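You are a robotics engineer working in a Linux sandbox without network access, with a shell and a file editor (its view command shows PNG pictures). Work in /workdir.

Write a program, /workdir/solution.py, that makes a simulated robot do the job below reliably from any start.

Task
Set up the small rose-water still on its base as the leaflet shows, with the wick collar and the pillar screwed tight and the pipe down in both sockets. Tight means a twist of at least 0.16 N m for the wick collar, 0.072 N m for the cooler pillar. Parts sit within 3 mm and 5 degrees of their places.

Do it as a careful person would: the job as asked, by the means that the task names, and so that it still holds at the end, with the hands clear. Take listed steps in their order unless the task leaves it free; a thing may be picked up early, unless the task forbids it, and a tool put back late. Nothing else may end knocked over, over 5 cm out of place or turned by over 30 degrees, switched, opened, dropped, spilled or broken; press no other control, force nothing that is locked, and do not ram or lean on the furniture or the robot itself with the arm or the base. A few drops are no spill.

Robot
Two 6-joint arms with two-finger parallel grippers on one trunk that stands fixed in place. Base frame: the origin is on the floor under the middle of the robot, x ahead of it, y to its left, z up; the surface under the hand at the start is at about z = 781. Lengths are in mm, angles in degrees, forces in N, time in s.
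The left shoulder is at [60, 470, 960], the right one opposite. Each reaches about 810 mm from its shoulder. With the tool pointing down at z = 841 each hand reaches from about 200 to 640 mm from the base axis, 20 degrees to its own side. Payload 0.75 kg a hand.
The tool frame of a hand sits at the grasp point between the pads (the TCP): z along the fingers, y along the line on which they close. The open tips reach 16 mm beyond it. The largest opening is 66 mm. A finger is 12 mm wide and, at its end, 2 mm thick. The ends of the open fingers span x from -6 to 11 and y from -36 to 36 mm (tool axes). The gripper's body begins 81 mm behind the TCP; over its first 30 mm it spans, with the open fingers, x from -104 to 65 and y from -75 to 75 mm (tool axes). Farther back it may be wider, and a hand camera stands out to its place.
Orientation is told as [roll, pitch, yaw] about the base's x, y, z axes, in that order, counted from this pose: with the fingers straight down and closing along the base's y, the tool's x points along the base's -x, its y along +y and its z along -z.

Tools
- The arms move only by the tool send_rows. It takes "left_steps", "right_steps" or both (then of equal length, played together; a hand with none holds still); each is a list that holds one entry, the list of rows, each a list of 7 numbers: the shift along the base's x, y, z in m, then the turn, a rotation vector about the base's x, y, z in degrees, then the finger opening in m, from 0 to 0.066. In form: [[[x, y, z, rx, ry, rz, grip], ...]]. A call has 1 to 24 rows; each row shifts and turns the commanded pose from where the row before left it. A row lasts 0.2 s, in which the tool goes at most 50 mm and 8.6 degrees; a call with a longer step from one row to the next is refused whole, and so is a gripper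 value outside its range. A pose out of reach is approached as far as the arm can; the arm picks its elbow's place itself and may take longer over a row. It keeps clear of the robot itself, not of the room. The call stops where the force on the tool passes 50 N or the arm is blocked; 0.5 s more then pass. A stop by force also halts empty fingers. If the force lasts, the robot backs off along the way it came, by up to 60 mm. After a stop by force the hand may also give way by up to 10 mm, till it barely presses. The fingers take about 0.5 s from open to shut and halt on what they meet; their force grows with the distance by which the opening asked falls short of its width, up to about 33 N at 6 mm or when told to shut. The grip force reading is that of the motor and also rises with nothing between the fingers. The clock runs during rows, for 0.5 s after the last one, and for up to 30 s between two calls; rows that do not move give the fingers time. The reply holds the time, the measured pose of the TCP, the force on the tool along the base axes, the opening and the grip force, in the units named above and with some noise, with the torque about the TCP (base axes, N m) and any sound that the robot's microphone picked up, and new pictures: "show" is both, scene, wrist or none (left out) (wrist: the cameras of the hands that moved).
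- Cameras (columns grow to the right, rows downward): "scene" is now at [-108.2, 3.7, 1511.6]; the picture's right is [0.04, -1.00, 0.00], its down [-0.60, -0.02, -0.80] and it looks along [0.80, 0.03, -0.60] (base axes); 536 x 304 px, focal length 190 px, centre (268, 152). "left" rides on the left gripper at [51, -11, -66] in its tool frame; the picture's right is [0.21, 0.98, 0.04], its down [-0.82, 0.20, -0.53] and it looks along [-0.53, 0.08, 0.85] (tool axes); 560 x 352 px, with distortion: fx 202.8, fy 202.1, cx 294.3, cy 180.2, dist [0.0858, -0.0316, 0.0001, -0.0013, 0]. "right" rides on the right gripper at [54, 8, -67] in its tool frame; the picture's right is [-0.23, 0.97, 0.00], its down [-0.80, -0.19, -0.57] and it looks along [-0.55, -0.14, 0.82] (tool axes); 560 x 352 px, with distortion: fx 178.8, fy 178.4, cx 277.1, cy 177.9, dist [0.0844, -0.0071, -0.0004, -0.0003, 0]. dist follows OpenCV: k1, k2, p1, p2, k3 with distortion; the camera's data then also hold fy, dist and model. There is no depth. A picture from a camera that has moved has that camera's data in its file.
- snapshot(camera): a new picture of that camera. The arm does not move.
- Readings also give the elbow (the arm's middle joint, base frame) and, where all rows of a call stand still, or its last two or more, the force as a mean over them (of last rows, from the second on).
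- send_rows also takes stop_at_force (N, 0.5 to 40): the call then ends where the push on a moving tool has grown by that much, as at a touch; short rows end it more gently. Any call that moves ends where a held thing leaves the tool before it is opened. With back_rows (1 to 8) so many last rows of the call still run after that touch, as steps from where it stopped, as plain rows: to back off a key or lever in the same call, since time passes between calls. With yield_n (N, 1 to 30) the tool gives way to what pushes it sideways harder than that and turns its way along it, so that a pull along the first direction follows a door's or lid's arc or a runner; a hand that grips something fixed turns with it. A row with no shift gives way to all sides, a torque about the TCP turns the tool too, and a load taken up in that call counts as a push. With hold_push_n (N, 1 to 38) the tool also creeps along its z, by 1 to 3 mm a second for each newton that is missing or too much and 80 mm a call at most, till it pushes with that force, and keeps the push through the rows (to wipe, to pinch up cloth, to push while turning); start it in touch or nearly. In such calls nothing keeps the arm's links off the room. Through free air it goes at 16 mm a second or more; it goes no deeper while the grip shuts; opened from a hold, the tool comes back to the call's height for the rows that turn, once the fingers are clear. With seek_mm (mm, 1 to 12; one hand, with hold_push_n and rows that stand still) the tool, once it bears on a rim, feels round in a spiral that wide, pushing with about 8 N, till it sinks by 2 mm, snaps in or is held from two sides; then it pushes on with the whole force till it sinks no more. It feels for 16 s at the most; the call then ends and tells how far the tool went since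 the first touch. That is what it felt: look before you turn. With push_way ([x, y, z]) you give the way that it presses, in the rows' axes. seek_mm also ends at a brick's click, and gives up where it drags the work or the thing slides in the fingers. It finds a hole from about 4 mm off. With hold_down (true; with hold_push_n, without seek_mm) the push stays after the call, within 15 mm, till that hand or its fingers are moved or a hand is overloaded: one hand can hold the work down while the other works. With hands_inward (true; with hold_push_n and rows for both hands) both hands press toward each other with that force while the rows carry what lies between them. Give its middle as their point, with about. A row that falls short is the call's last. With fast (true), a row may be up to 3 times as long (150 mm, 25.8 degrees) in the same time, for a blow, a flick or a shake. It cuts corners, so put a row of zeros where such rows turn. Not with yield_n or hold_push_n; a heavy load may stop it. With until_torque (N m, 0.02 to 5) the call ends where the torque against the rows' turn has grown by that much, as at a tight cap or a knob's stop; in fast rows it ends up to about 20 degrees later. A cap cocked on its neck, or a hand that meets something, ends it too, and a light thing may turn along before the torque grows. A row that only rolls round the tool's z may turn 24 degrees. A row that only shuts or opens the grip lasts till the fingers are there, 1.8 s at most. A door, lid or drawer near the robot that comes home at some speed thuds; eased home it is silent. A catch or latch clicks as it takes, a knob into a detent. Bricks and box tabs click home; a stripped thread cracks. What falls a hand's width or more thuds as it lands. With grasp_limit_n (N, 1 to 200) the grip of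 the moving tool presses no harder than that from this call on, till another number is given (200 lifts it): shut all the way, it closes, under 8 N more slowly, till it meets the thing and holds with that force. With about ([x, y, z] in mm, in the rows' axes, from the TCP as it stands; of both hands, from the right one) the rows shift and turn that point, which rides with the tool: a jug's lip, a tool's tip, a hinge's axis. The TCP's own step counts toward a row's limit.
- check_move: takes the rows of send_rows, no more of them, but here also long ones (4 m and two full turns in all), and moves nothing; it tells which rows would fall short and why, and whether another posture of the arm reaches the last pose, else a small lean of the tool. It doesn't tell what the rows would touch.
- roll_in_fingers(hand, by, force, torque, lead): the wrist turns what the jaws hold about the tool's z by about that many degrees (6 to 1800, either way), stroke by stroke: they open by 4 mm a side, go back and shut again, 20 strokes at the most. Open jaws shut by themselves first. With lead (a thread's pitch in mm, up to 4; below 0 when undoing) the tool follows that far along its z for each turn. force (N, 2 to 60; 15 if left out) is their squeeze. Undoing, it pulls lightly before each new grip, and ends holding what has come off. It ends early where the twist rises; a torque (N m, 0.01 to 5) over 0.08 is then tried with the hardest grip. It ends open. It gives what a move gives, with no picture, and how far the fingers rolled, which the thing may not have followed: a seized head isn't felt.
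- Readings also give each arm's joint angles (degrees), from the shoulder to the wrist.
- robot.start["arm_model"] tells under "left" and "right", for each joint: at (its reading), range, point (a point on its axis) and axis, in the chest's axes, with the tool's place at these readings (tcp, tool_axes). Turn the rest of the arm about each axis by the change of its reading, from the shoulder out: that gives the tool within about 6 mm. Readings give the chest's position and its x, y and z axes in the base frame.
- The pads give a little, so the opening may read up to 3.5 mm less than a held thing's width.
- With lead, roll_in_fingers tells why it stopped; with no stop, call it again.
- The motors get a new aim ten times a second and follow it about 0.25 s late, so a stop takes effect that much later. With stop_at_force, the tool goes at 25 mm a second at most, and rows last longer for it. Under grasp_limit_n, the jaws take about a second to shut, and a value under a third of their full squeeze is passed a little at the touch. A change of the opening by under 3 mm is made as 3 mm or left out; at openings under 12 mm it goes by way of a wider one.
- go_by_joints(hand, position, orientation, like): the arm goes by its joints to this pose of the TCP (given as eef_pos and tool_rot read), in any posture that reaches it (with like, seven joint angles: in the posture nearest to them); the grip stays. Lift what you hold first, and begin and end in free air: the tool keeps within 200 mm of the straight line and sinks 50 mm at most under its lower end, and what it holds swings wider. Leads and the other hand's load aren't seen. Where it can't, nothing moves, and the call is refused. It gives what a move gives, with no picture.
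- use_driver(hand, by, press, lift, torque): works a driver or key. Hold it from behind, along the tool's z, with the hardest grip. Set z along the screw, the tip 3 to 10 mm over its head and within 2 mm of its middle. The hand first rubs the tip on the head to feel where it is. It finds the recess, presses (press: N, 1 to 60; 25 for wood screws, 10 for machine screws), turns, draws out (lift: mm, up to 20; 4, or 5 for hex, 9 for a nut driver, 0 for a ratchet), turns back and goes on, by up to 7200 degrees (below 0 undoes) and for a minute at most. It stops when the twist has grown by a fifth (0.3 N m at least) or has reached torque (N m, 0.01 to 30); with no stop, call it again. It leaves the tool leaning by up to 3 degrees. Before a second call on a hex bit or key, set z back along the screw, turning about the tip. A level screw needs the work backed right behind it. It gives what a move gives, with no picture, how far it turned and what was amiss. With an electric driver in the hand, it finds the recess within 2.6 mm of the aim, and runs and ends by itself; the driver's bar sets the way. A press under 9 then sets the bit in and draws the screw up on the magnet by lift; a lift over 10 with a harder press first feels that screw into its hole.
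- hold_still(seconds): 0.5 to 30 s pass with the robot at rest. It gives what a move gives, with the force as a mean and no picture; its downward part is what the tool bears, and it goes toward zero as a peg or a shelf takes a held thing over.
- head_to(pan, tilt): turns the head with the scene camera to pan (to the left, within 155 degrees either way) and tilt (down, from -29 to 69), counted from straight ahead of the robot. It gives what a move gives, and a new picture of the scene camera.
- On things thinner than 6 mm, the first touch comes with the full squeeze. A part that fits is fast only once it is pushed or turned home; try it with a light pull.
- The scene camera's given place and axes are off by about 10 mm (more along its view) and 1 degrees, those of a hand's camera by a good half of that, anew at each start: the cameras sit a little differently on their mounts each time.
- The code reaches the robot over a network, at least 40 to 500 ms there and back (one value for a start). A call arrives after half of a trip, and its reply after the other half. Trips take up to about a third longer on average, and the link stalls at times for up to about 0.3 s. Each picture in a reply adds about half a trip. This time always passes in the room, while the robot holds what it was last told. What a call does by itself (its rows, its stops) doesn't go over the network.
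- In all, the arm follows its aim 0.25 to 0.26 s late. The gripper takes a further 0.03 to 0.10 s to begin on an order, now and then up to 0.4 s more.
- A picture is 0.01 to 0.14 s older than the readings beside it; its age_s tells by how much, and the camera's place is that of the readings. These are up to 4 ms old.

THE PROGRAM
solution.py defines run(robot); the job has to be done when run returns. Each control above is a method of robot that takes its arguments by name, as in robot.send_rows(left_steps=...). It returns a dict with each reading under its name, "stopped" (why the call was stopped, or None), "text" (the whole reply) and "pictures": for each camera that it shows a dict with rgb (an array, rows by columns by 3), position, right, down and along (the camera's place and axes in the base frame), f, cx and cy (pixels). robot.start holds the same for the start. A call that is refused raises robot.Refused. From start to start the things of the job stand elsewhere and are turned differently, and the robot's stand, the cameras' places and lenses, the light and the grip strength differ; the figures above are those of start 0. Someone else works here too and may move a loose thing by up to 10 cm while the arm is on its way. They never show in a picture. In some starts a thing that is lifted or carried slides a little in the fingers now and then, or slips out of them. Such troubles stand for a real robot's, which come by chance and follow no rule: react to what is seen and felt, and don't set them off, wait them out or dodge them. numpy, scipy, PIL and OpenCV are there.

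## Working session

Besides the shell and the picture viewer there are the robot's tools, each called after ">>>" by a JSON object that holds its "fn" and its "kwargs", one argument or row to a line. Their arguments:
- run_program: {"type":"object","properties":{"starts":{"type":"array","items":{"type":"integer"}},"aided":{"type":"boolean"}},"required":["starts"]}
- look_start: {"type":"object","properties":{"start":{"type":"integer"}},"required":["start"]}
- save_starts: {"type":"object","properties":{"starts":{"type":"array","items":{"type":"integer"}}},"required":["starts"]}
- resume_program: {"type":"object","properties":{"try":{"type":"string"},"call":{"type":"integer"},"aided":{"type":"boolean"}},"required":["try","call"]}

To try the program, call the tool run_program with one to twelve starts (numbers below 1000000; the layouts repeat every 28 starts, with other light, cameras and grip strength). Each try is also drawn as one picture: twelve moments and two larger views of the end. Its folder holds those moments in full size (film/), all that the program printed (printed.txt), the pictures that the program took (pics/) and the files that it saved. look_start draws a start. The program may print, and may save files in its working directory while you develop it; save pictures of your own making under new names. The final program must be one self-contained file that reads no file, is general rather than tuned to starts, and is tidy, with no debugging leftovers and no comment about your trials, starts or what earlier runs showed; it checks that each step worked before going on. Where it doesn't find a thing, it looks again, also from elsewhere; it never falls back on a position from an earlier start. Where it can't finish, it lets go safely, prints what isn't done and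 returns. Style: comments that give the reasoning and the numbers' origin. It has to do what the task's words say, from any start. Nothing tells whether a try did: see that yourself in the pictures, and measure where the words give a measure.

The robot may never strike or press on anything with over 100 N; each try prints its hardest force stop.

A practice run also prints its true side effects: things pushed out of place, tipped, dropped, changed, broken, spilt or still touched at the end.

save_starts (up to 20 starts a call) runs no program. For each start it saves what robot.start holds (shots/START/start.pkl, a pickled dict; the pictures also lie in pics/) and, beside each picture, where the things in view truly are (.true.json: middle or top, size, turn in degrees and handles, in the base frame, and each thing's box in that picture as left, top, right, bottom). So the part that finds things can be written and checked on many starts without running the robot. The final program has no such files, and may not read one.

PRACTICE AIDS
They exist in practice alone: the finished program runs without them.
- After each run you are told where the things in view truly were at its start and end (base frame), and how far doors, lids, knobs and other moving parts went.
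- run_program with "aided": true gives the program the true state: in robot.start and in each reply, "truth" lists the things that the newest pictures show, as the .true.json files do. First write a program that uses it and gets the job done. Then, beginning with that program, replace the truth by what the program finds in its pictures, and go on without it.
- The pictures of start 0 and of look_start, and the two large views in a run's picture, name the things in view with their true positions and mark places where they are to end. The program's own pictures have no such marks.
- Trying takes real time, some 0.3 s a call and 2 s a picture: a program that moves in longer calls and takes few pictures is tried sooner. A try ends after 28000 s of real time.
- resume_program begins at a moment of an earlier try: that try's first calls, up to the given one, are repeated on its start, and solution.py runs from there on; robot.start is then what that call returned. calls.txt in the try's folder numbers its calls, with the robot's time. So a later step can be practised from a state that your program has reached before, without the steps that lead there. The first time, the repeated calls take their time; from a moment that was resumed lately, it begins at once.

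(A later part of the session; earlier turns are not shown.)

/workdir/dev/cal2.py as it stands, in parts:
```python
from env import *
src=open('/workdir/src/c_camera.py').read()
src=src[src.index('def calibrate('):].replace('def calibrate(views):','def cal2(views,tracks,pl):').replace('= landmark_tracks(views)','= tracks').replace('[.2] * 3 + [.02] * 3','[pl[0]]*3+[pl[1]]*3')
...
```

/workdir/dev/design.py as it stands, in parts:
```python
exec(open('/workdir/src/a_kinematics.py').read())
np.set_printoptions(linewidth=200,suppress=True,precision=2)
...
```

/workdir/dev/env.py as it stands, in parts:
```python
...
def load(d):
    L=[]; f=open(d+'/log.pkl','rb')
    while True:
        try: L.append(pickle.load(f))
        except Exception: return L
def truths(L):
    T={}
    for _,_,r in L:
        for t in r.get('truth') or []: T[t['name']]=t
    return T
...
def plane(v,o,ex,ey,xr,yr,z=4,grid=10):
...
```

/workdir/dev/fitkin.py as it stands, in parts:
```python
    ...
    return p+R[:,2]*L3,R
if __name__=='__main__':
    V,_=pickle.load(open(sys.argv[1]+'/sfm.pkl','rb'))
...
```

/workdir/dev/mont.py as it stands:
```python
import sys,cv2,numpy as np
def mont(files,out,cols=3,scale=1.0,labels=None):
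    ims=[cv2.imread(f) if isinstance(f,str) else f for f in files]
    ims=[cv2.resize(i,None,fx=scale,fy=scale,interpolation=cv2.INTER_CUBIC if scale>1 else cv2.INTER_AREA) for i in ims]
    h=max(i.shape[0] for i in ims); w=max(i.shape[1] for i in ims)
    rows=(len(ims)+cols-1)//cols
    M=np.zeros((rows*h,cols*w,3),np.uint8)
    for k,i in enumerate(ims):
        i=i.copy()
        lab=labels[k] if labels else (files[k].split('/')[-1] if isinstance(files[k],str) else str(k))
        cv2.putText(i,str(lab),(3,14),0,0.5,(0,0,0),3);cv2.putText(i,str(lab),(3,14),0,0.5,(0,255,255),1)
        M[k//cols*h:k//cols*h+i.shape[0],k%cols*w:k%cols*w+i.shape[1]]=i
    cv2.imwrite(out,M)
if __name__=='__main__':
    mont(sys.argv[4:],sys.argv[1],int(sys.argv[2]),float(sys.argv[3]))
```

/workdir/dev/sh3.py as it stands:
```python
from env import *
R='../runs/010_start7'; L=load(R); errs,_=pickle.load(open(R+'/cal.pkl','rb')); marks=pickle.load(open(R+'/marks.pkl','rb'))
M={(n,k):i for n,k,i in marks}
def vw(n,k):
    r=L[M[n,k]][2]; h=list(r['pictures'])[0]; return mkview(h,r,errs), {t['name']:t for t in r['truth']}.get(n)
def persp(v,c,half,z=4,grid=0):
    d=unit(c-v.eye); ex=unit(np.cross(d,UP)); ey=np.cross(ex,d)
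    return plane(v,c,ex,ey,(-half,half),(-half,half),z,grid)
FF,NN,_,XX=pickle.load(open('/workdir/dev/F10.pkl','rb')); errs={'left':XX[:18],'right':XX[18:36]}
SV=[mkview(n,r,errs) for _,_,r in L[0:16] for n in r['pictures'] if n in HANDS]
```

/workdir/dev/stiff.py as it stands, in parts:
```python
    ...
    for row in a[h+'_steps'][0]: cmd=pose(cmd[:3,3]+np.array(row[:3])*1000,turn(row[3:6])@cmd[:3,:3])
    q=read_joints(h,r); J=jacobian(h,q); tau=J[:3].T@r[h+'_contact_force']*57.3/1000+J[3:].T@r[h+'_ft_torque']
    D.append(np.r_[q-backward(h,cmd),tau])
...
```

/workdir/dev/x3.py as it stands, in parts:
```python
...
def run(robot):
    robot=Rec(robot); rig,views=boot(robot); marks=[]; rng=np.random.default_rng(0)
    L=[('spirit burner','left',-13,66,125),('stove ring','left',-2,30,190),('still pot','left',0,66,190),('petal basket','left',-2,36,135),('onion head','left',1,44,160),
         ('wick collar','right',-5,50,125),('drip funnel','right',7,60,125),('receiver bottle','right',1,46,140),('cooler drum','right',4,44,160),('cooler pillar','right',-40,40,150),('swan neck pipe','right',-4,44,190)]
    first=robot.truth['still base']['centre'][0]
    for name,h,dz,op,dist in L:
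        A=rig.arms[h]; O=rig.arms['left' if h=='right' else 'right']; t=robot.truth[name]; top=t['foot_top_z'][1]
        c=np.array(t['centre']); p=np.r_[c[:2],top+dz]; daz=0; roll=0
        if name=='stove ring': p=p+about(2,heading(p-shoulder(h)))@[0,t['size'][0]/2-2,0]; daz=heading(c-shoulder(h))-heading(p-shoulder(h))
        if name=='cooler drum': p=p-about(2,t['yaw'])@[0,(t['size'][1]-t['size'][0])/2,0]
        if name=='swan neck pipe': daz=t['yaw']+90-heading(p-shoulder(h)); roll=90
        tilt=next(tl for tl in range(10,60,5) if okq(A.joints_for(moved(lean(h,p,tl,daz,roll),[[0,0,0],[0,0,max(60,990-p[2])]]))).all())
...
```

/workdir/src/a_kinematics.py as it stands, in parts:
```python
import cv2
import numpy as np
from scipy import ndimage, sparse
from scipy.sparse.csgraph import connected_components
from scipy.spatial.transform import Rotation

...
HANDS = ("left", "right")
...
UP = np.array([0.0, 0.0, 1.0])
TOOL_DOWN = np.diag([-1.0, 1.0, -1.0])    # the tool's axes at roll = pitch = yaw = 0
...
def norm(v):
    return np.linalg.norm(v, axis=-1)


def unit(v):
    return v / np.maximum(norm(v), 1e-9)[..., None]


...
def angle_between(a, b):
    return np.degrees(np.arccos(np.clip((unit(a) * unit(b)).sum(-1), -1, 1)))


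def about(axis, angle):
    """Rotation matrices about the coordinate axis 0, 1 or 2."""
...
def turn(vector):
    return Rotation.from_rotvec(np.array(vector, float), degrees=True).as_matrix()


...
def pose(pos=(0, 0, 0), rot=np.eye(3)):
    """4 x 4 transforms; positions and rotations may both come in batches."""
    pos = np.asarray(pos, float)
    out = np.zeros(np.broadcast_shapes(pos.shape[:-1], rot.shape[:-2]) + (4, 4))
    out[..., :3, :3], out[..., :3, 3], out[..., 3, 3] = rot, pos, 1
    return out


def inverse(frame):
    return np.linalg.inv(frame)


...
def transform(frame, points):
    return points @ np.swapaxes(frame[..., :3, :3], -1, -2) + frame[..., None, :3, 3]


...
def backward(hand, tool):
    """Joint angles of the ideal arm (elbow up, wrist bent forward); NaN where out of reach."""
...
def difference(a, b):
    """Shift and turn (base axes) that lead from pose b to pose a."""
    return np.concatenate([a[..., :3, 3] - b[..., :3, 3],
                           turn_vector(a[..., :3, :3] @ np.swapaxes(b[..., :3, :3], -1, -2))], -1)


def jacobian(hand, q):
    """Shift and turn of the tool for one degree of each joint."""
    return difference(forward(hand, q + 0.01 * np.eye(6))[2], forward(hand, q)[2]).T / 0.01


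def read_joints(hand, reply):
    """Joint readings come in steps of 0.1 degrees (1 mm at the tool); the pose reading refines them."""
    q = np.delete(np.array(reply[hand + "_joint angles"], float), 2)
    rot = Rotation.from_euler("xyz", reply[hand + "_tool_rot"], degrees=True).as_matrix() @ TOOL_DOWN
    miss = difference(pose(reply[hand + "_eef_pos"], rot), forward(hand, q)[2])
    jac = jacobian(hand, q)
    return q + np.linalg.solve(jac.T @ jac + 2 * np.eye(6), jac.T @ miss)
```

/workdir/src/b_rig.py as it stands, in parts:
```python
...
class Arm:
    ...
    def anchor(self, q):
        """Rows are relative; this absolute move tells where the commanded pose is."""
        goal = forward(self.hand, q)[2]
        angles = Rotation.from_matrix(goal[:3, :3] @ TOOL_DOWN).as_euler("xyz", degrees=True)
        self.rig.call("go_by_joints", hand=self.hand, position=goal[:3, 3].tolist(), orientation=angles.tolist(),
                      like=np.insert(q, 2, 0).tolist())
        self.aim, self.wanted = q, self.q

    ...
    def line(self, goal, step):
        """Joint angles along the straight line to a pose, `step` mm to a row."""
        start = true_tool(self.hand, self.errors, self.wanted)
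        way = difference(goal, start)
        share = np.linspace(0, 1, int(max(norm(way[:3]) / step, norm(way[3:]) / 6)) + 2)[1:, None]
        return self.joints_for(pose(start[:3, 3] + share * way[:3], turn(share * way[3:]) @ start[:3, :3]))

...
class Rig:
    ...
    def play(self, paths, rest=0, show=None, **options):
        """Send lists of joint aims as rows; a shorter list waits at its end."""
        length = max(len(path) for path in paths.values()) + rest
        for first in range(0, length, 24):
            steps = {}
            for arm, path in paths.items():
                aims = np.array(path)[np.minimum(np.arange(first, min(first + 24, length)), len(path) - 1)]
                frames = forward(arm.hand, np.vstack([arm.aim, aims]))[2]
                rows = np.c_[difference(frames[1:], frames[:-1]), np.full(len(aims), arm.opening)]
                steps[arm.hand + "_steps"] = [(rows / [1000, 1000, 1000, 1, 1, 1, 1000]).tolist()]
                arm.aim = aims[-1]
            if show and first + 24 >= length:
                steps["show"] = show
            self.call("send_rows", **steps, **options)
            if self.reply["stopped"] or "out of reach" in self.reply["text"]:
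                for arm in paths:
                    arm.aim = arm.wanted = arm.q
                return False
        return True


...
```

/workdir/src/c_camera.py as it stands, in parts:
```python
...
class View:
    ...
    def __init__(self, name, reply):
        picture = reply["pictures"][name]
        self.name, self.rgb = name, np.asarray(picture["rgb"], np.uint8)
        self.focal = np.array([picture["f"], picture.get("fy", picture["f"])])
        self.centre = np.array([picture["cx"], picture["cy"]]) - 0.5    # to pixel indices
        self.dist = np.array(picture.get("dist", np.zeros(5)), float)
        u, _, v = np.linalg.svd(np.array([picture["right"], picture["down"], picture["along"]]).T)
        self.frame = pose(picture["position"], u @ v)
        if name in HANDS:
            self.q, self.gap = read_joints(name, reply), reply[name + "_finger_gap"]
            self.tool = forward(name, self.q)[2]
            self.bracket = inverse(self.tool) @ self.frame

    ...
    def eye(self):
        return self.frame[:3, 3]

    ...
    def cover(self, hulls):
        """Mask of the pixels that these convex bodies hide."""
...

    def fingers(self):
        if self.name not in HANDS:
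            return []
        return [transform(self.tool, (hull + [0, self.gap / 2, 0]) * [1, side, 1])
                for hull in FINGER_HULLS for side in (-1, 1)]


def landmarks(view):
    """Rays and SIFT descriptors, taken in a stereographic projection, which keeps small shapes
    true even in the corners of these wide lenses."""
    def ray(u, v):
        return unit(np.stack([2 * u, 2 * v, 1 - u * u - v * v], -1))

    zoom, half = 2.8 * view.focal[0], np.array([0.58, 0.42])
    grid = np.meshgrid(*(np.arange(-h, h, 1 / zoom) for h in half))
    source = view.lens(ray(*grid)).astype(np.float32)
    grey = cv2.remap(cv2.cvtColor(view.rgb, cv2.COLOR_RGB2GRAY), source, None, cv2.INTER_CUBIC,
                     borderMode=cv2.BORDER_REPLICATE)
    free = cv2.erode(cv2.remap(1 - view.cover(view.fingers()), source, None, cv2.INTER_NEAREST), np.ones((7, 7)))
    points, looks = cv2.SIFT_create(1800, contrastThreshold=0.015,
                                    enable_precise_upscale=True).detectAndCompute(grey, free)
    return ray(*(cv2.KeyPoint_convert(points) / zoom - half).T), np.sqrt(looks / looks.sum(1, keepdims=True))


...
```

View /workdir/dev/m1.png

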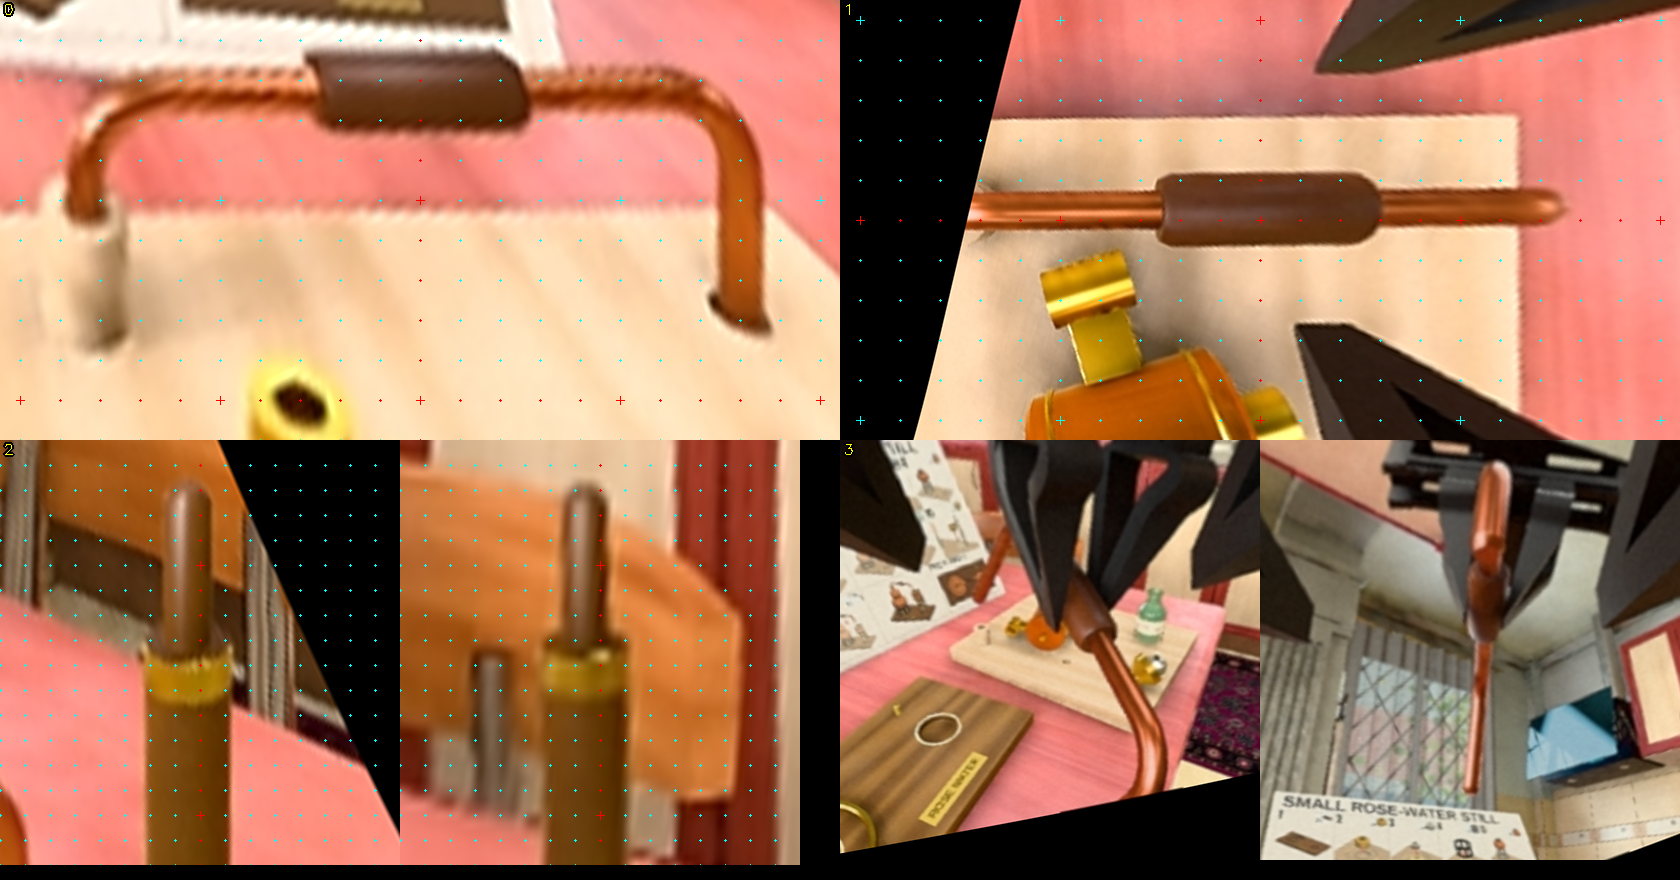

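```bash
cd /workdir; git init -q 2>/dev/null; mv src/d_room.py src/f_room.py
cat > src/d_shapes.py <<'E'
# ======================================================================================
# The shapes of the parts
# ======================================================================================

def lathe(profile, frame=np.eye(4), sides=32):
    """Rings of points round the z axis of a frame. The profile lists (radius, height) from the foot up the
    outside and down the inside; a name in it gives the material from the point before it on."""
    rings, materials, material = [], [], None
    for entry in profile:
        if isinstance(entry, str):
            material = entry
        else:
            rings.append(about(2, (np.arange(sides) + 0.5) * 360 / sides) @ [entry[0], 0, entry[1]])
            materials.append(material)
    return transform(frame, np.array(rings)), materials[1:]


def block(material, low, high):
    size = np.subtract(high, low)
    frame = pose(np.add(low, high) / 2, np.diag(size * [0.5 ** 0.5, 0.5 ** 0.5, 0.5]))
    return lathe([material, (0, -1), (1, -1), (1, 1), (0, 1)], frame, 4)


def bent_tube(material, radius, half_span, height, bend, ends):
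    """An arch in the x-z plane, with its two legs ending at these heights."""
    frames = [pose([side * (half_span - bend), 0, height - bend], about(1, angle + 45 * side + 45)) @ pose([-bend, 0, 0])
              for side in (-1, 1) for angle in range(0, 91, 18)]
    frames = [pose([-half_span, 0, ends[0]])] + frames + [pose([half_span, 0, ends[1]], about(1, 180))]
    return np.vstack([lathe([(radius, 0)], frame, 16)[0] for frame in frames]), [material] * (len(frames) - 1)


class Shape:
    """Triangles, points on the faces, and points on the edges between faces, with the normals on both sides."""

    def __init__(self, *pieces):
        triangles, edges, skin = [], [], []
        for rings, materials in pieces:
            paint = np.array([list(COLOURS).index(material) for material in materials])[:, None, None]
            ahead = np.roll(rings, -1, 1)
            corners = rings[:-1], ahead[:-1], ahead[1:], rings[1:]
            normal = unit(np.cross(corners[2] - corners[0], corners[3] - corners[1]))
            face = np.concatenate([normal, np.broadcast_to(paint, normal[..., :1].shape)], -1)
            padded = np.concatenate([face[:1] * [1, 1, 1, -1], face, face[-1:] * [1, 1, 1, -1]])
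            edges += [np.concatenate([rings, ahead, padded[:-1], padded[1:]], -1).reshape(-1, 14),
                      np.concatenate([rings[:-1], rings[1:], np.roll(face, 1, 1), face], -1).reshape(-1, 14)]
            triangles += [np.stack([corners[0], corners[k], corners[k + 1]], -2).reshape(-1, 3, 3) for k in (1, 2)]
            for a, b, c, d, values in zip(*(x.reshape(-1, 3) for x in corners), face.reshape(-1, 4)):
                u, v = (x.reshape(-1, 1) for x in np.meshgrid(spaced(norm(b + c - a - d) / 2, 3), spaced(norm(d - a), 3)))
                skin.append(np.c_[(a + u * (b - a)) * (1 - v) + (d + u * (c - d)) * v, np.tile(values, (len(u), 1))])
        self.triangles, skin = np.vstack(triangles), np.vstack(skin)
        self.skin, self.skin_normal, self.paint = skin[:, :3], skin[:, 3:6], skin[:, 6].astype(int)
        edges = np.vstack(edges)
        edges = edges[norm(edges[:, 3:6] - edges[:, :3]) > 0.05]
        shares = [spaced(length, 2.5) for length in norm(edges[:, 3:6] - edges[:, :3])]
        counts = np.array([len(share) for share in shares])
        edges = np.repeat(edges, counts, 0)
        self.edge = edges[:, :3] + np.concatenate(shares)[:, None] * (edges[:, 3:6] - edges[:, :3])
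        self.edge_step = (edges[:, 3:6] - edges[:, :3]) / np.repeat(counts, counts)[:, None]
        self.sides = edges[:, 6:9], edges[:, 10:13]
        self.sharp = (angle_between(*self.sides) > 38) | (edges[:, 9] != edges[:, 13])
        self.middle = (self.edge.min(0) + self.edge.max(0)) / 2
        self.radius = norm(self.edge - self.middle).max()

    def outline(self, eye):
        """The edge points that show from an eye, unless something hides them, and the step from each to the next."""
        first, second = (((eye - self.edge) * normal).sum(1) > 0 for normal in self.sides)
        shows = (first != second) | (first & self.sharp)
        return self.edge[shows], self.edge_step[shows]


def spaced(length, step):
    count = int(length / step) + 1
    return (np.arange(count) + 0.5) / count


COLOURS = dict.fromkeys(["none", "copper", "brass", "steel", "iron", "walnut", "pine", "glass", "white", "petal", "leather", "label", "dark"])
E
cat > src/e_fit.py <<'E'
# ======================================================================================
# Fitting shapes to the edges in pictures
# ======================================================================================

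class Thing:
    def __init__(self, name, frame, scale=1.0):
        self.name, self.shape, self.frame, self.scale = name, SHAPES[name], frame, scale

    def at(self, points):
        return (self.scale * np.asarray(points, float)) @ self.frame[:3, :3].T + self.frame[:3, 3]

    @property
    def middle(self):
        return self.at(self.shape.middle)


def edge_code(pixels, normals):
    """Place and direction of edge points in one vector; 15 degrees weigh as much as a pixel and a half."""
    return np.c_[pixels, 3 * (normals[:, 0] ** 2 - normals[:, 1] ** 2), 6 * normals[:, 0] * normals[:, 1]]


def picture_edges(rgb):
    """Ridges of the colour gradient, to a fraction of a pixel: places, normals and strengths."""
    smooth = cv2.GaussianBlur(rgb.astype(np.float32), None, 0.6)
    gx, gy = (cv2.Scharr(smooth, -1, *order, scale=1 / 32) for order in ((1, 0), (0, 1)))
    xx, xy, yy = ((a * b).mean(2) for a, b in ((gx, gx), (gx, gy), (gy, gy)))
    strength = np.sqrt((xx + yy) / 2 + np.hypot((xx - yy) / 2, xy))
    rows, columns = np.nonzero(strength > 3)
    angle = np.arctan2(2 * xy, xx - yy)[rows, columns] / 2
    normals, pixels = np.c_[np.cos(angle), np.sin(angle)], np.c_[columns, rows]
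    before, here, after = (ndimage.map_coordinates(strength.T, (pixels + k * normals).T, order=1) for k in (-1, 0, 1))
    ridge = (here > before) & (here >= after)
    offset = (after - before)[ridge] / (4 * here - 2 * before - 2 * after)[ridge]
    return pixels[ridge] + offset[:, None] * normals[ridge], normals[ridge], here[ridge]


def hidden(eye, points, triangles):
    """Which points lie behind any of these triangles."""
    a, b, c = (triangles - eye).transpose(1, 0, 2)
    planes = np.stack([np.cross(b, c), np.cross(c, a), np.cross(a, b)])
    volume = (a * planes[0]).sum(1)
    planes = (planes[:, volume < -1e-3] / volume[volume < -1e-3, None]).astype(np.float32)
    # A point is drawn a little toward the eye, so that its own faces do not hide it.
    shares = planes @ (points - eye - 2.5 * unit(points - eye)).T.astype(np.float32)
    return ((shares.min(0) >= 0) & (shares.sum(0) > 1)).any(0)


def visible_outline(thing, view, others=()):
    """The thing's edge points in sight (in its own frame), their normals in the picture, and their weights."""
    local, step = thing.shape.outline(transform(inverse(thing.frame), view.eye[None])[0] / thing.scale)
    keep = view.sees(thing.at(local))
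    local, step = local[keep], step[keep]
    for other in (thing, *others):
        away = norm(other.middle - view.eye), norm(thing.middle - view.eye)
        if np.radians(angle_between(other.middle - view.eye, thing.middle - view.eye)) < 1.3 * (
                other.shape.radius / away[0] + thing.shape.radius / away[1]):
            keep = ~hidden(view.eye, thing.at(local), other.at(other.shape.triangles))
            local, step = local[keep], step[keep]
    along = view.pixels(thing.at(local + step / 2)) - view.pixels(thing.at(local - step / 2))
    return local, unit(along)[:, ::-1] * [1, -1], np.minimum(norm(along), 3)
E
python3 - <<'E'
s=open('src/c_camera.py').read()
s=s.replace('''    def fingers(self):''','''    @cached_property
    def free(self):
        return 1 - cv2.dilate(self.cover(self.fingers()), np.ones((3, 3)), borderType=cv2.BORDER_CONSTANT, borderValue=1)

    def sees(self, points):
        ahead = unit(points - self.eye) @ self.frame[:3, 2] > 0.5
        return ahead & (look_up(self.free, self.pixels(points)) > 0)

    @cached_property
    def edges(self):
        pixels, normals, strength = picture_edges(self.rgb)
        return cKDTree(edge_code(pixels, normals)), strength

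    def fingers(self):''')
s=s.replace('''def landmarks(view):''','''def look_up(picture, pixels):
    columns, rows = np.moveaxis(np.clip(pixels + 0.5, 0, np.array(picture.shape[1::-1]) - 1).astype(int), -1, 0)
    return picture[rows, columns]


def landmarks(view):''')
open('src/c_camera.py','w').write(s)
s=open('src/a_kinematics.py').read()
s=s.replace('import cv2\n','from functools import cached_property\n\nimport cv2\n').replace('from scipy.spatial.transform','from scipy.spatial import cKDTree\nfrom scipy.spatial.transform')
open('src/a_kinematics.py','w').write(s)
E
cd dev; python3 - <<'E'
from sh3 import *
ims=[]
for v in [SV[2],SV[3],vw('onion head','lifted')[0],vw('wick collar','lifted')[0],vw('stove ring','lifted')[0],vw('cooler pillar','lifted')[0],vw('still pot','lifted')[0],vw('cooler drum','lifted')[0],vw('swan neck pipe','lifted')[0]]:
    im=(255*(v.rgb[...,::-1]/255)**.75).astype(np.uint8).copy(); cs,_=cv2.findContours(v.free,cv2.RETR_LIST,cv2.CHAIN_APPROX_NONE); cv2.drawContours(im,cs,-1,(0,255,0),1); ims.append(im[::-1,::-1])
mont(ims,'m1.png',3,1)
E
```

```text
(no output)
```

View /workdir/dev/m1.png

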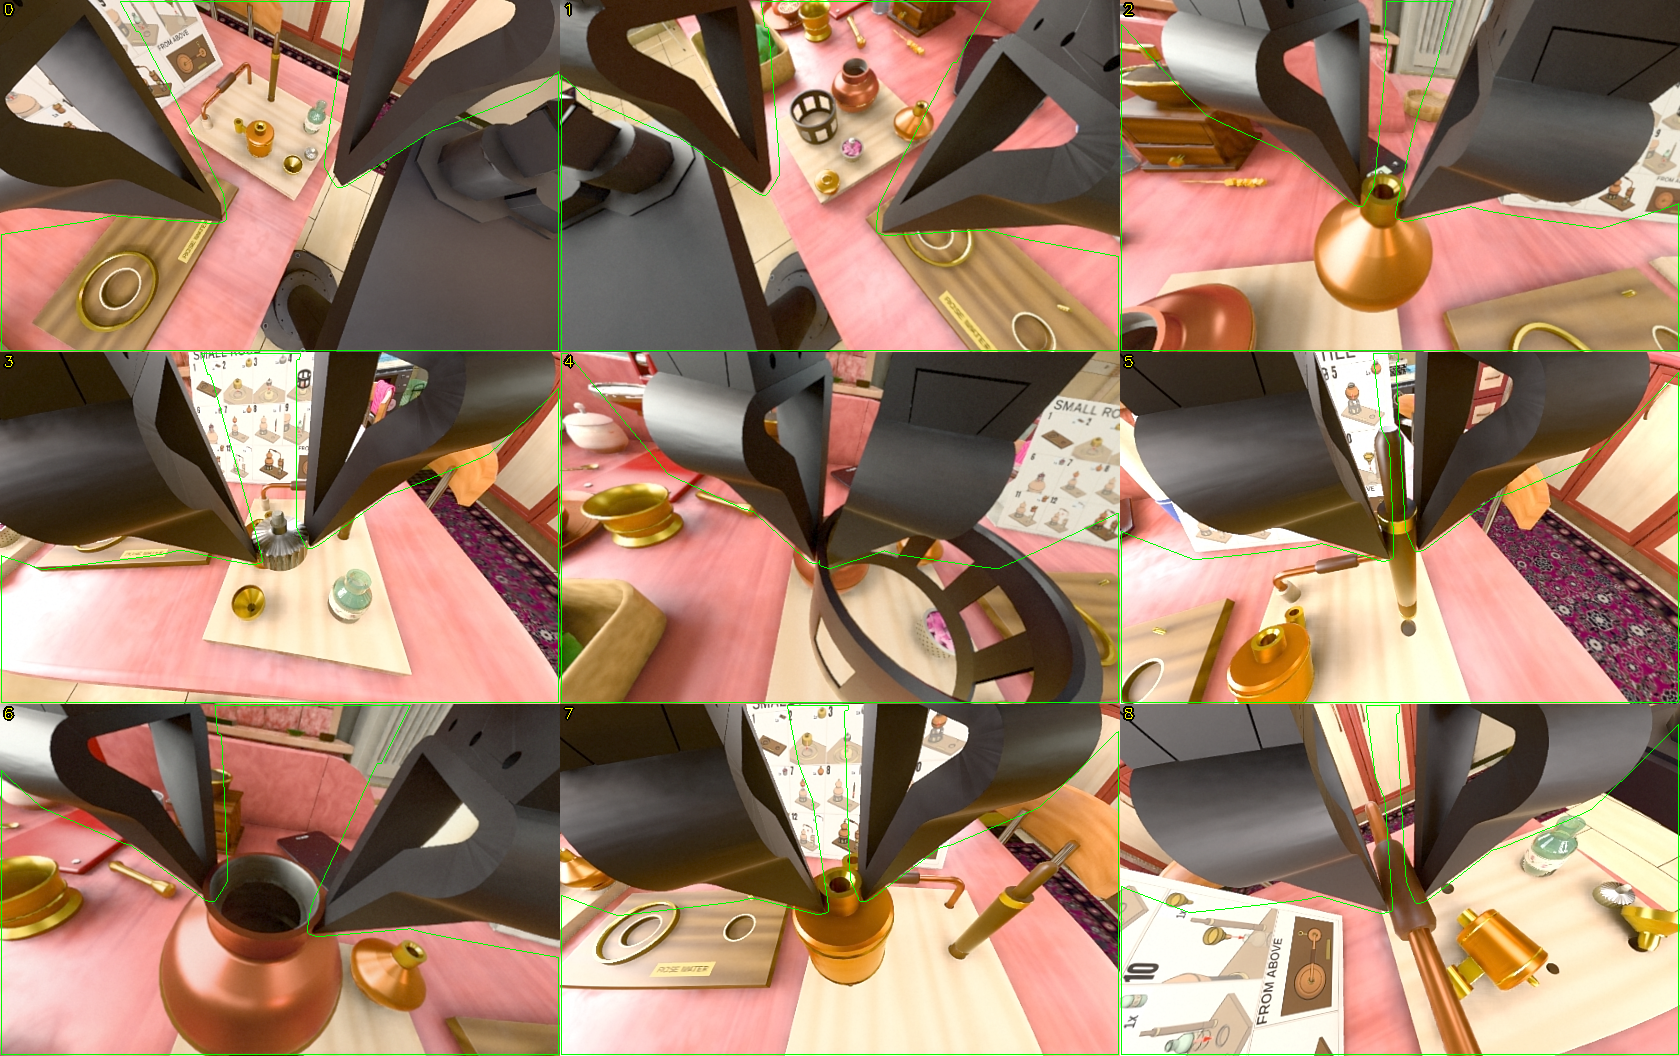

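```bash
cd /workdir/dev; cat > fitshape.py <<'E'
from sh3 import *
P={
'spirit burner':[((0,0),['brass',(0,0),(25.4,0),(25.4,23),(23,25.5),(9.5,26.5),(9.5,37),(6.5,37),(6.5,27),(0,27)])],
'stove ring':[((0,0),['iron',(45.5,0),(50,0),(50,70),(45.5,70),(45.5,0)])],
'still pot':[((0,0),['copper',(0,0),(44,0),(44,8),(51,8),(54.5,22),(55.8,34.5),'brass',(55.8,36.2),'copper',(51.5,48),(43,59),(32,66.5),(28.3,69),(28.3,86),(25.5,86),'steel',(24.8,70),'dark',(22,70),(22,30),(0,30)])],
'petal basket':[((0,0),['steel',(0,0),(19.5,0),(21.3,3),(21.3,30),(24,30),(24,33),(20.2,33),'petal',(20.2,26),(2,26),'steel',(2,47),(5.6,47),(5.6,61),(0,61)])],
'onion head':[((0,0),['copper',(0,0),(24,0),(24,10),(30,10),(30,12.5),(27,12.5),(35.2,23),(39,33),(35,43),(24.3,54.5),(11,66.5),'brass',(11,82),(8,82),(5.3,78),'dark',(5.3,68),(0,68)])],
'wick collar':[((0,0),['steel',(0,11),(10,11),(10,0),(14.7,0),(14.7,14),(4,15),(4,21),(3,21),'white',(3,26),(0,26)])],
'drip funnel':[((0,0),['brass',(3.3,0),(4.2,0),(6.3,6),(6.3,16),(9.5,16),(9.5,17.5),(20.7,32),(20.7,40),(19.8,40),(19.8,32.3),(5,18),'dark',(3.3,0)])],
'receiver bottle':[((0,0),['glass',(0,0),(20.4,0),(20.4,17),'white',(20.4,38),'glass',(20.4,47),(17,54),(10,62),(10,72),(11,72),(11,76),(7.5,76),(7.5,62)])],
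'cooler drum':[((0,0),['brass',(0,0),(3.5,0),(3.5,13),'copper',(27.5,13),(27.5,20),'brass',(27.5,22),'copper',(27.5,62),'brass',(27.5,64),'copper',(27.5,69),(11,73),'brass',(11,88),(8,88),(5.3,84),'dark',(5.3,74),(0,74)]),((0,57),['brass',(5,29),(9.7,29),(9.7,56),(5,56),'dark',(5,29)])],
'cooler pillar':[((0,0),['brass',(0,0),(8.4,0),(8.4,8),'walnut',(8.4,128),'brass',(8.4,133),'walnut',(4.3,133),(4.3,161),(2.5,164),(0,164)])],
}
SHAPES={}
import env; env.SHAPES=SHAPES
def mk(ps): return Shape(*[lathe(p,pose([*o,0])) for o,p in ps])
def overlay(v,t,half,z,others=(),c=None):
    c=t.middle if c is None else c; d=unit(c-v.eye); ex=unit(np.cross(d,UP)); ey=np.cross(ex,d); im=plane(v,c,ex,ey,(-half,half),(-half,half),z,0)
    p=t.at(visible_outline(t,v,others)[0])-v.eye; p=p*(norm(c-v.eye)/(p@d))[:,None]
    for x,y in zip(p@ex,p@ey): cv2.circle(im,(int((x+half)*z*4),int((half-y)*z*4)),3,(255,255,0),-1,cv2.LINE_AA,2)
    return im
def start_frame(n,t):
    c=np.array(t['centre'],float); Rz=about(2,t['yaw']); c[2]-=t['size'][2]/2
    if n=='cooler drum': c-=Rz@[0,(t['size'][1]-t['size'][0])/2,0]
    return pose(c,Rz)
T0=truths(L[:17])
def fitshape(n,ps,show):
    keys=sorted({(k,a,e[a]) for k,(o,p) in enumerate(ps) for e in p if not isinstance(e,str) for a in (0,1) if e[a]!=0}); val={k:k[2] for k in keys}; off=[np.array(o,float) for o,_ in ps]
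    def cur(): return [(off[k],[e if isinstance(e,str) else tuple(round(val.get((k,a,e[a]),0),1) for a in(0,1)) for e in p]) for k,(o,p) in enumerate(ps)]
    G=[([v for v in SV if norm(v.eye-T0[n]['centre'])<420]+[vw(n,k)[0] for k in('hover','open')],start_frame(n,T0[n]),[3,3,3,.01,.01,1]),
       ([vw(n,k)[0] for k in('side-30','side0','side35') if (n,k) in M],start_frame(n,vw(n,'side-30' if (n,'side-30') in M else 'side0')[1]),[3,3,3,3,3,2])]
    F=[g[1].copy() for g in G]; nk=len(keys)
    for it in range(14):
        SHAPES[n]=mk(cur()); H=np.zeros((nk+13,)*2); b=np.zeros(nk+13); sig=max(.5,3*.7**it)
        for gi,(views,f0,sp) in enumerate(G):
            t=Thing(n,F[gi])
            for v in views:
                loc,nu,w=visible_outline(t,v)
                if len(loc)<5: continue
                p=t.at(loc); u=v.pixels(p); tree,st=v.edges; d,i=tree.query(edge_code(u,nu)); r=((tree.data[i,:2]-u)*nu).sum(1); w=w*np.minimum(st[i]/12,1)/(1+(d/sig/1.5)**2)**2/sig**2*.3
                g=np.stack([((v.pixels(p+.1*e)-u)*nu).sum(1)/.1 for e in np.eye(3)],1); J=np.zeros((len(p),nk+13))
                J[:,nk+6*gi:nk+6*gi+6]=np.c_[g,np.radians(np.cross(p-t.middle,g))]; gl=g@t.frame[:3,:3]
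                best=np.full(len(p),1e9); JS=np.zeros((len(p),nk+1))
                for k,((o,pc),(_,p0)) in enumerate(zip(cur(),ps)):
                    pc=[np.array(e) for e in pc if not isinstance(e,str)]; p0=[e for e in p0 if not isinstance(e,str)]
                    rz=np.c_[norm(loc[:,:2]-o),loc[:,2]]; gr=np.c_[(unit(loc[:,:2]-o)*gl[:,:2]).sum(1),gl[:,2]]
                    for a,bb,a0,b0 in zip(pc,pc[1:],p0,p0[1:]):
                        s=np.clip((rz-a)@(bb-a)/max((bb-a)@(bb-a),1e-6),0,1); dd=norm(rz-a-s[:,None]*(bb-a)); m=dd<best; best[m]=dd[m]; JS[m]=0
                        for ax in(0,1):
                            for e,ww in((a0,1-s),(b0,s)):
                                if (k,ax,e[ax]) in val: JS[m,keys.index((k,ax,e[ax]))]+=(ww*gr[:,ax])[m]
                        if k: JS[m,-1]=gl[m,1]
                if it>4: J[:,:nk]=JS[:,:-1]; J[:,-1]=JS[:,-1]
                H+=J.T@(J*w[:,None]); b+=J.T@(w*r)
        pr=np.r_[np.full(nk,1.0),G[0][2],G[1][2],1]**-2.; x0=np.r_[[val[k]-k[2] for k in keys],difference(F[0],G[0][1]),difference(F[1],G[1][1]),0]
        dx=np.linalg.solve(H+np.diag(pr),b-pr*x0)
        for k,d in zip(keys,dx): val[k]+=d
        off[-1][1]+=dx[-1]
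        for gi in(0,1):
            d=dx[nk+6*gi:][:6]; m=Thing(n,F[gi]).middle; F[gi]=pose(m+d[:3],turn(d[3:]))@pose(-m)@F[gi]
    print(n,[(o.round(1).tolist(),[e if isinstance(e,str) else tuple(map(float,e)) for e in p]) for o,p in cur()]); print('   ',[(Thing(n,F[i]).middle-Thing(n,G[i][1]).middle).round(1) for i in(0,1)],difference(F[1],G[1][1])[3:].round(1))
    SHAPES[n]=mk(cur()); half=SHAPES[n].radius*1.05
    return [overlay(v,Thing(n,F[i]),half,160/half) for i,v in ((0,G[0][0][-2]),(1,G[1][0][min(1,len(G[1][0])-1)]))]
if __name__=='__main__':
    ims=[]
    for n in P: ims+=fitshape(n,P[n],1)
    mont(ims,'m1.png',5,1)
E
time python3 fitshape.py
```

```text
spirit burner [([0.0, 0.0], ['brass', (0.0, 0.0), (25.5, 0.0), (25.5, 22.7), (23.5, 25.6), (10.4, 25.9), (10.4, 35.0), (7.7, 35.0), (7.7, 26.7), (0.0, 26.7)])]
    [array([ 1.7, -0.4,  1.9]), array([2.6, 1.2, 2.1])] [ 2.  -0.5  0.3]
stove ring [([0.0, 0.0], ['iron', (46.2, 0.0), (49.1, 0.0), (49.1, 68.8), (46.2, 68.8), (46.2, 0.0)])]
    [array([ 0.8, -0.1,  2.6]), array([1.5, 0.9, 0.4])] [-0.4 -0.3  1.4]
still pot [([0.0, 0.0], ['copper', (0.0, 0.0), (43.2, 0.0), (43.2, 7.7), (50.7, 7.7), (54.6, 22.1), (56.7, 33.8), 'brass', (56.7, 35.1), 'copper', (50.4, 47.7), (44.5, 58.0), (31.5, 65.7), (28.8, 68.3), (28.8, 86.0), (25.9, 86.0), 'steel', (25.0, 68.1), 'dark', (21.5, 68.1), (21.5, 29.8), (0.0, 29.8)])]
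    [array([0.2, 0.5, 1.2]), array([ 0.6, -0.3,  1.3])] [-0.8 -0.7 -0.6]
petal basket [([0.0, 0.0], ['steel', (0.0, 0.0), (18.4, 0.0), (21.0, 3.5), (21.0, 29.4), (24.1, 29.4), (24.1, 32.3), (20.5, 32.3), 'petal', (20.5, 26.8), (2.4, 26.8), 'steel', (2.4, 46.6), (5.7, 46.6), (5.7, 58.9), (0.0, 58.9)])]
    [array([ 0.6, -0.2,  1.3]), array([ 0.8, -0.4,  1.4])] [-0.4 -0.4  0.8]
onion head [([0.0, 0.0], ['copper', (0.0, 0.0), (22.9, 0.0), (22.9, 9.8), (30.3, 9.8), (30.3, 11.8), (25.3, 11.8), (34.9, 23.5), (38.2, 33.7), (35.7, 40.3), (23.1, 53.2), (10.9, 64.7), 'brass', (10.9, 82.2), (7.8, 82.2), (5.7, 78.5), 'dark', (5.7, 67.4), (0.0, 67.4)])]
    [array([1. , 0.7, 0.7]), array([ 0.4, -1. ,  1.5])] [ 1.   0.1 -0.5]
wick collar [([0.0, 0.0], ['steel', (0.0, 11.0), (10.3, 11.0), (10.3, 0.0), (14.4, 0.0), (14.4, 13.0), (3.9, 15.7), (3.9, 21.0), (2.8, 21.0), 'white', (2.8, 25.9), (0.0, 25.9)])]
    [array([ 2.9, -0.3, -0.1]), array([ 1.8, -0.5,  0.7])] [0.  0.3 0. ]
drip funnel [([0.0, 0.0], ['brass', (4.1, 0.0), (4.2, 0.0), (6.0, 6.0), (6.0, 15.8), (10.1, 15.8), (10.1, 17.5), (21.1, 30.6), (21.1, 40.6), (21.1, 40.6), (21.1, 30.6), (5.7, 17.0), 'dark', (4.1, 0.0)])]
    [array([ 2.1, -0.3,  0.8]), array([ 1. , -0.2,  0.8])] [ 2.7 -2.4  0.4]
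receiver bottle [([0.0, 0.0], ['glass', (0.0, 0.0), (20.3, 0.0), (20.3, 17.1), 'white', (20.3, 37.3), 'glass', (20.3, 45.4), (16.5, 53.5), (9.9, 60.5), (9.9, 73.8), (11.4, 73.8), (11.4, 75.7), (8.3, 75.7), (8.3, 60.5)])]
    [array([ 2.6, -0.3,  1.1]), array([ 1.2, -1. ,  1.2])] [ 0.1 -1.  -0.6]
cooler drum [([0.0, 0.0], ['brass', (0.0, 0.0), (3.5, 0.0), (3.5, 13.6), 'copper', (28.7, 13.6), (28.7, 18.3), 'brass', (28.7, 20.5), 'copper', (28.7, 63.3), 'brass', (28.7, 64.0), 'copper', (28.7, 70.3), (10.9, 72.7), 'brass', (10.9, 88.4), (7.7, 88.4), (5.5, 85.3), 'dark', (5.5, 73.4), (0.0, 73.4)]), ([0.0, 56.7], ['brass', (4.9, 27.7), (9.5, 27.7), (9.5, 55.1), (4.9, 55.1), 'dark', (4.9, 27.7)])]
    [array([ 1.7, -0. ,  0.8]), array([ 2. , -0.8,  0.7])] [ 1.7 -0.6  1.1]
cooler pillar [([0.0, 0.0], ['brass', (0.0, 0.0), (8.4, 0.0), (8.4, 8.3), 'walnut', (8.4, 125.4), 'brass', (8.4, 133.4), 'walnut', (4.8, 133.4), (4.8, 161.3), (2.7, 164.9), (0.0, 164.9)])]
    [array([2.8, 0.7, 0. ]), array([ 1.2, -0.8,  0.5])] [ 2.  -1.4 -0.4]
real	0m7.367s
user	0m10.568s
sys	0m0.060s
```

View /workdir/dev/m1.png

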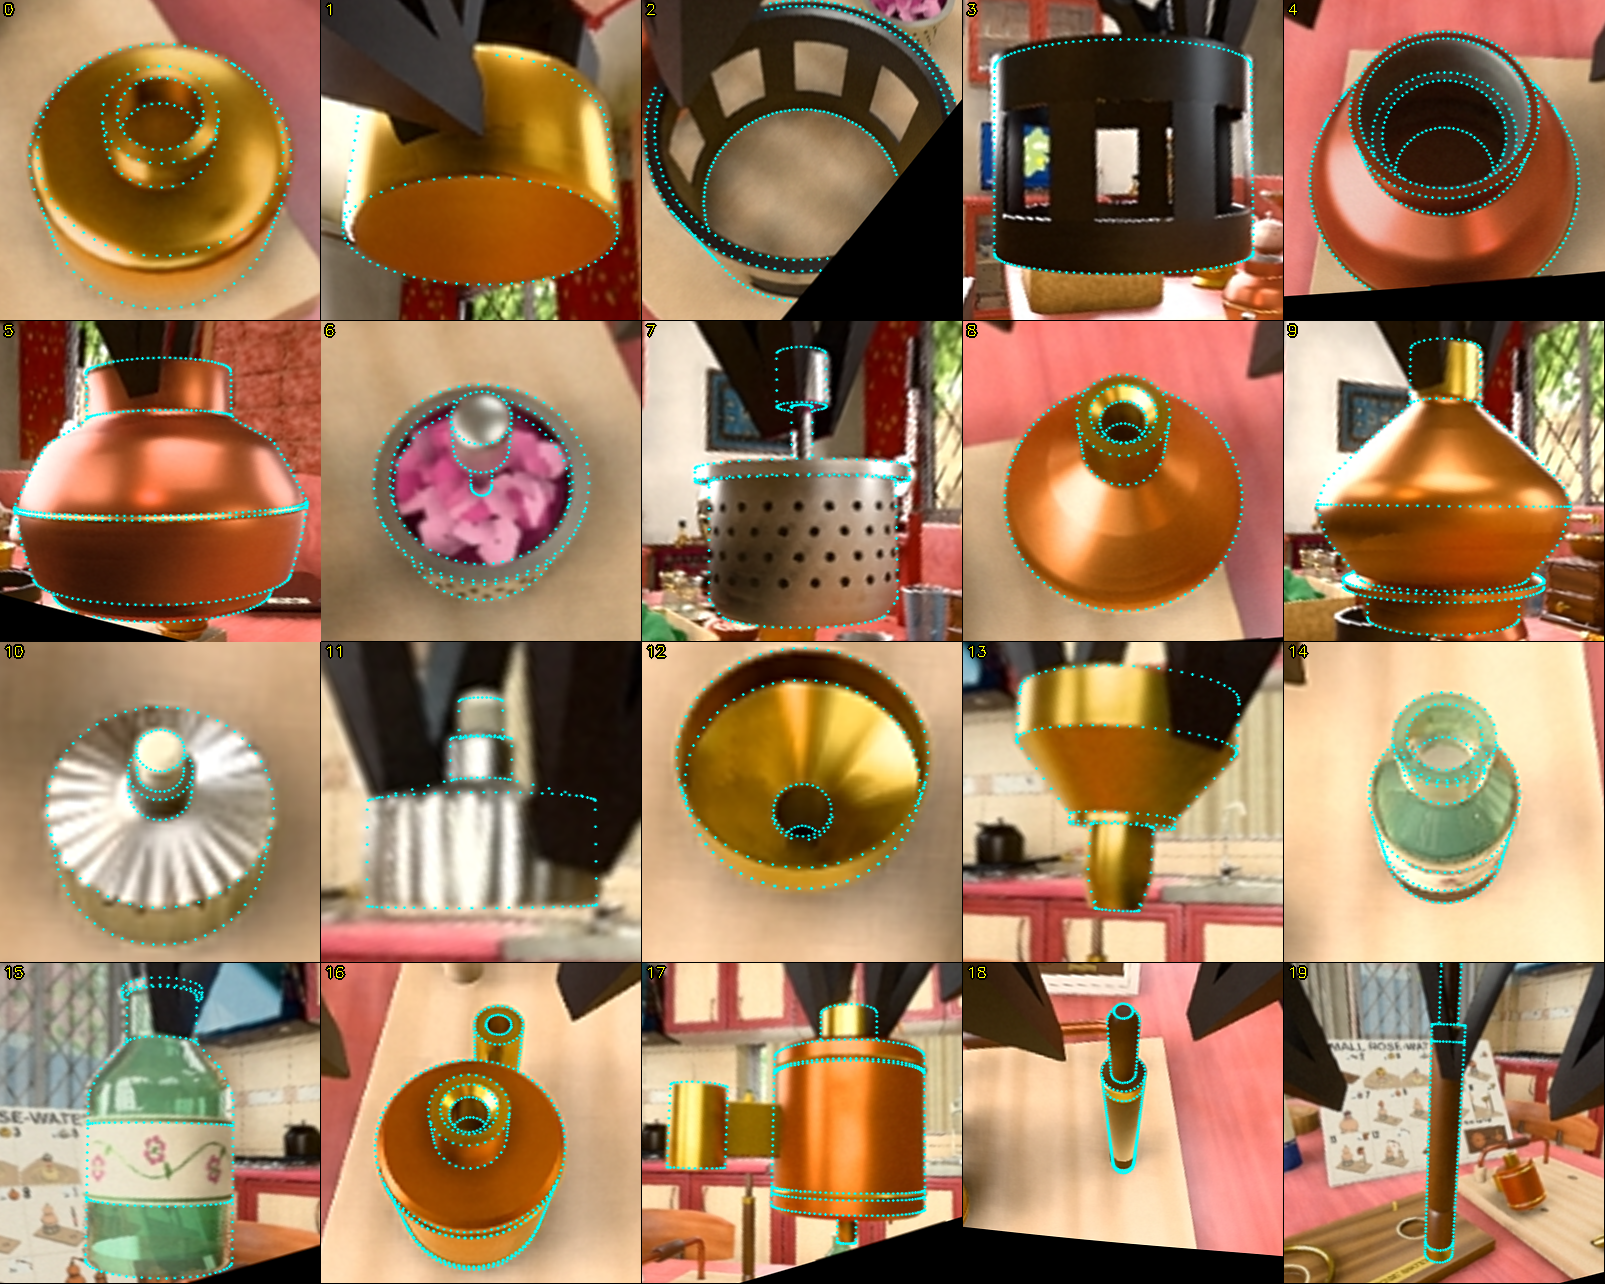

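```bash
cd /workdir/dev; cat > lag.py <<'E'
from env import *
def aims(L):
    cmd={}; out=[]; prev=None
    for i,(n,a,r) in enumerate(L):
        if n=='go_by_joints': cmd[a['hand']]=pose(a['position'],Rotation.from_euler('xyz',a['orientation'],degrees=True).as_matrix()@TOOL_DOWN)
        if n=='send_rows':
            for h in HANDS:
                if h+'_steps' in a and h in cmd:
                    A=[backward(h,cmd[h])]
                    for row in np.array(a[h+'_steps'][0]):
                        cmd[h]=pose(cmd[h][:3,3]+row[:3]*1000,turn(row[3:6])@cmd[h][:3,:3]); A.append(backward(h,cmd[h]))
                    if r['stopped']: del cmd[h]
                    else: out.append(dict(i=i,h=h,A=np.array(A),q0=read_joints(h,prev),q=read_joints(h,r),gap=r[h+'_finger_gap'],gf=r[h+'_grip_force'],F=np.r_[r[h+'_contact_force'],r[h+'_ft_torque']]))
        if 'left_eef_pos' in r: prev=r
    return out
def jtorque(h,q,F):
    J=jacobian(h,q); return (J[:3].T@F[:3]/1000*57.3+J[3:].T@F[3:])
def scatter(sets,w=520,h=330):
    ims=[]
    for x,y,c,xr,yr in sets:
        im=np.full((h,w,3),255,np.uint8); X=lambda v:int((v-xr[0])/(xr[1]-xr[0])*w); Y=lambda v:int(h-(v-yr[0])/(yr[1]-yr[0])*h)
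        for t in np.linspace(*xr,7)[1:-1]: cv2.line(im,(X(t),0),(X(t),h),(225,)*3); cv2.putText(im,f'{t:.3g}',(X(t),h-4),0,.4,(0,0,0))
        for t in np.linspace(*yr,9)[1:-1]: cv2.line(im,(0,Y(t)),(w,Y(t)),(225,)*3); cv2.putText(im,f'{t:.3g}',(0,Y(t)),0,.4,(0,0,0))
        for a,b,k in zip(np.clip(x,xr[0]+.01*(xr[1]-xr[0]),xr[1]-.01*(xr[1]-xr[0])),y,np.broadcast_to(c,len(x))): cv2.circle(im,(X(a),Y(b)),2,[(255,0,0),(0,0,255),(0,160,0),(0,160,255),(200,0,200),(0,0,0)][int(k)%6],-1)
        ims.append(im)
    return ims
if __name__=='__main__':
    D=aims(load('../runs/010_start7')); e=np.array([d['q']-d['A'][-1] for d in D]); dq=np.array([d['q']-d['q0'] for d in D]); c=np.array([(d['h']=='right')+2*(d['gf']>20) for d in D])
    mont(scatter([(np.cbrt(dq[:,j]),e[:,j],c,(-3,3),(-r,r)) for j,r in enumerate([.8,4,2,1.2,1.2,1.2])]),'m1.png',3,1)
E
python3 lag.py
```

```text
(no output)
```

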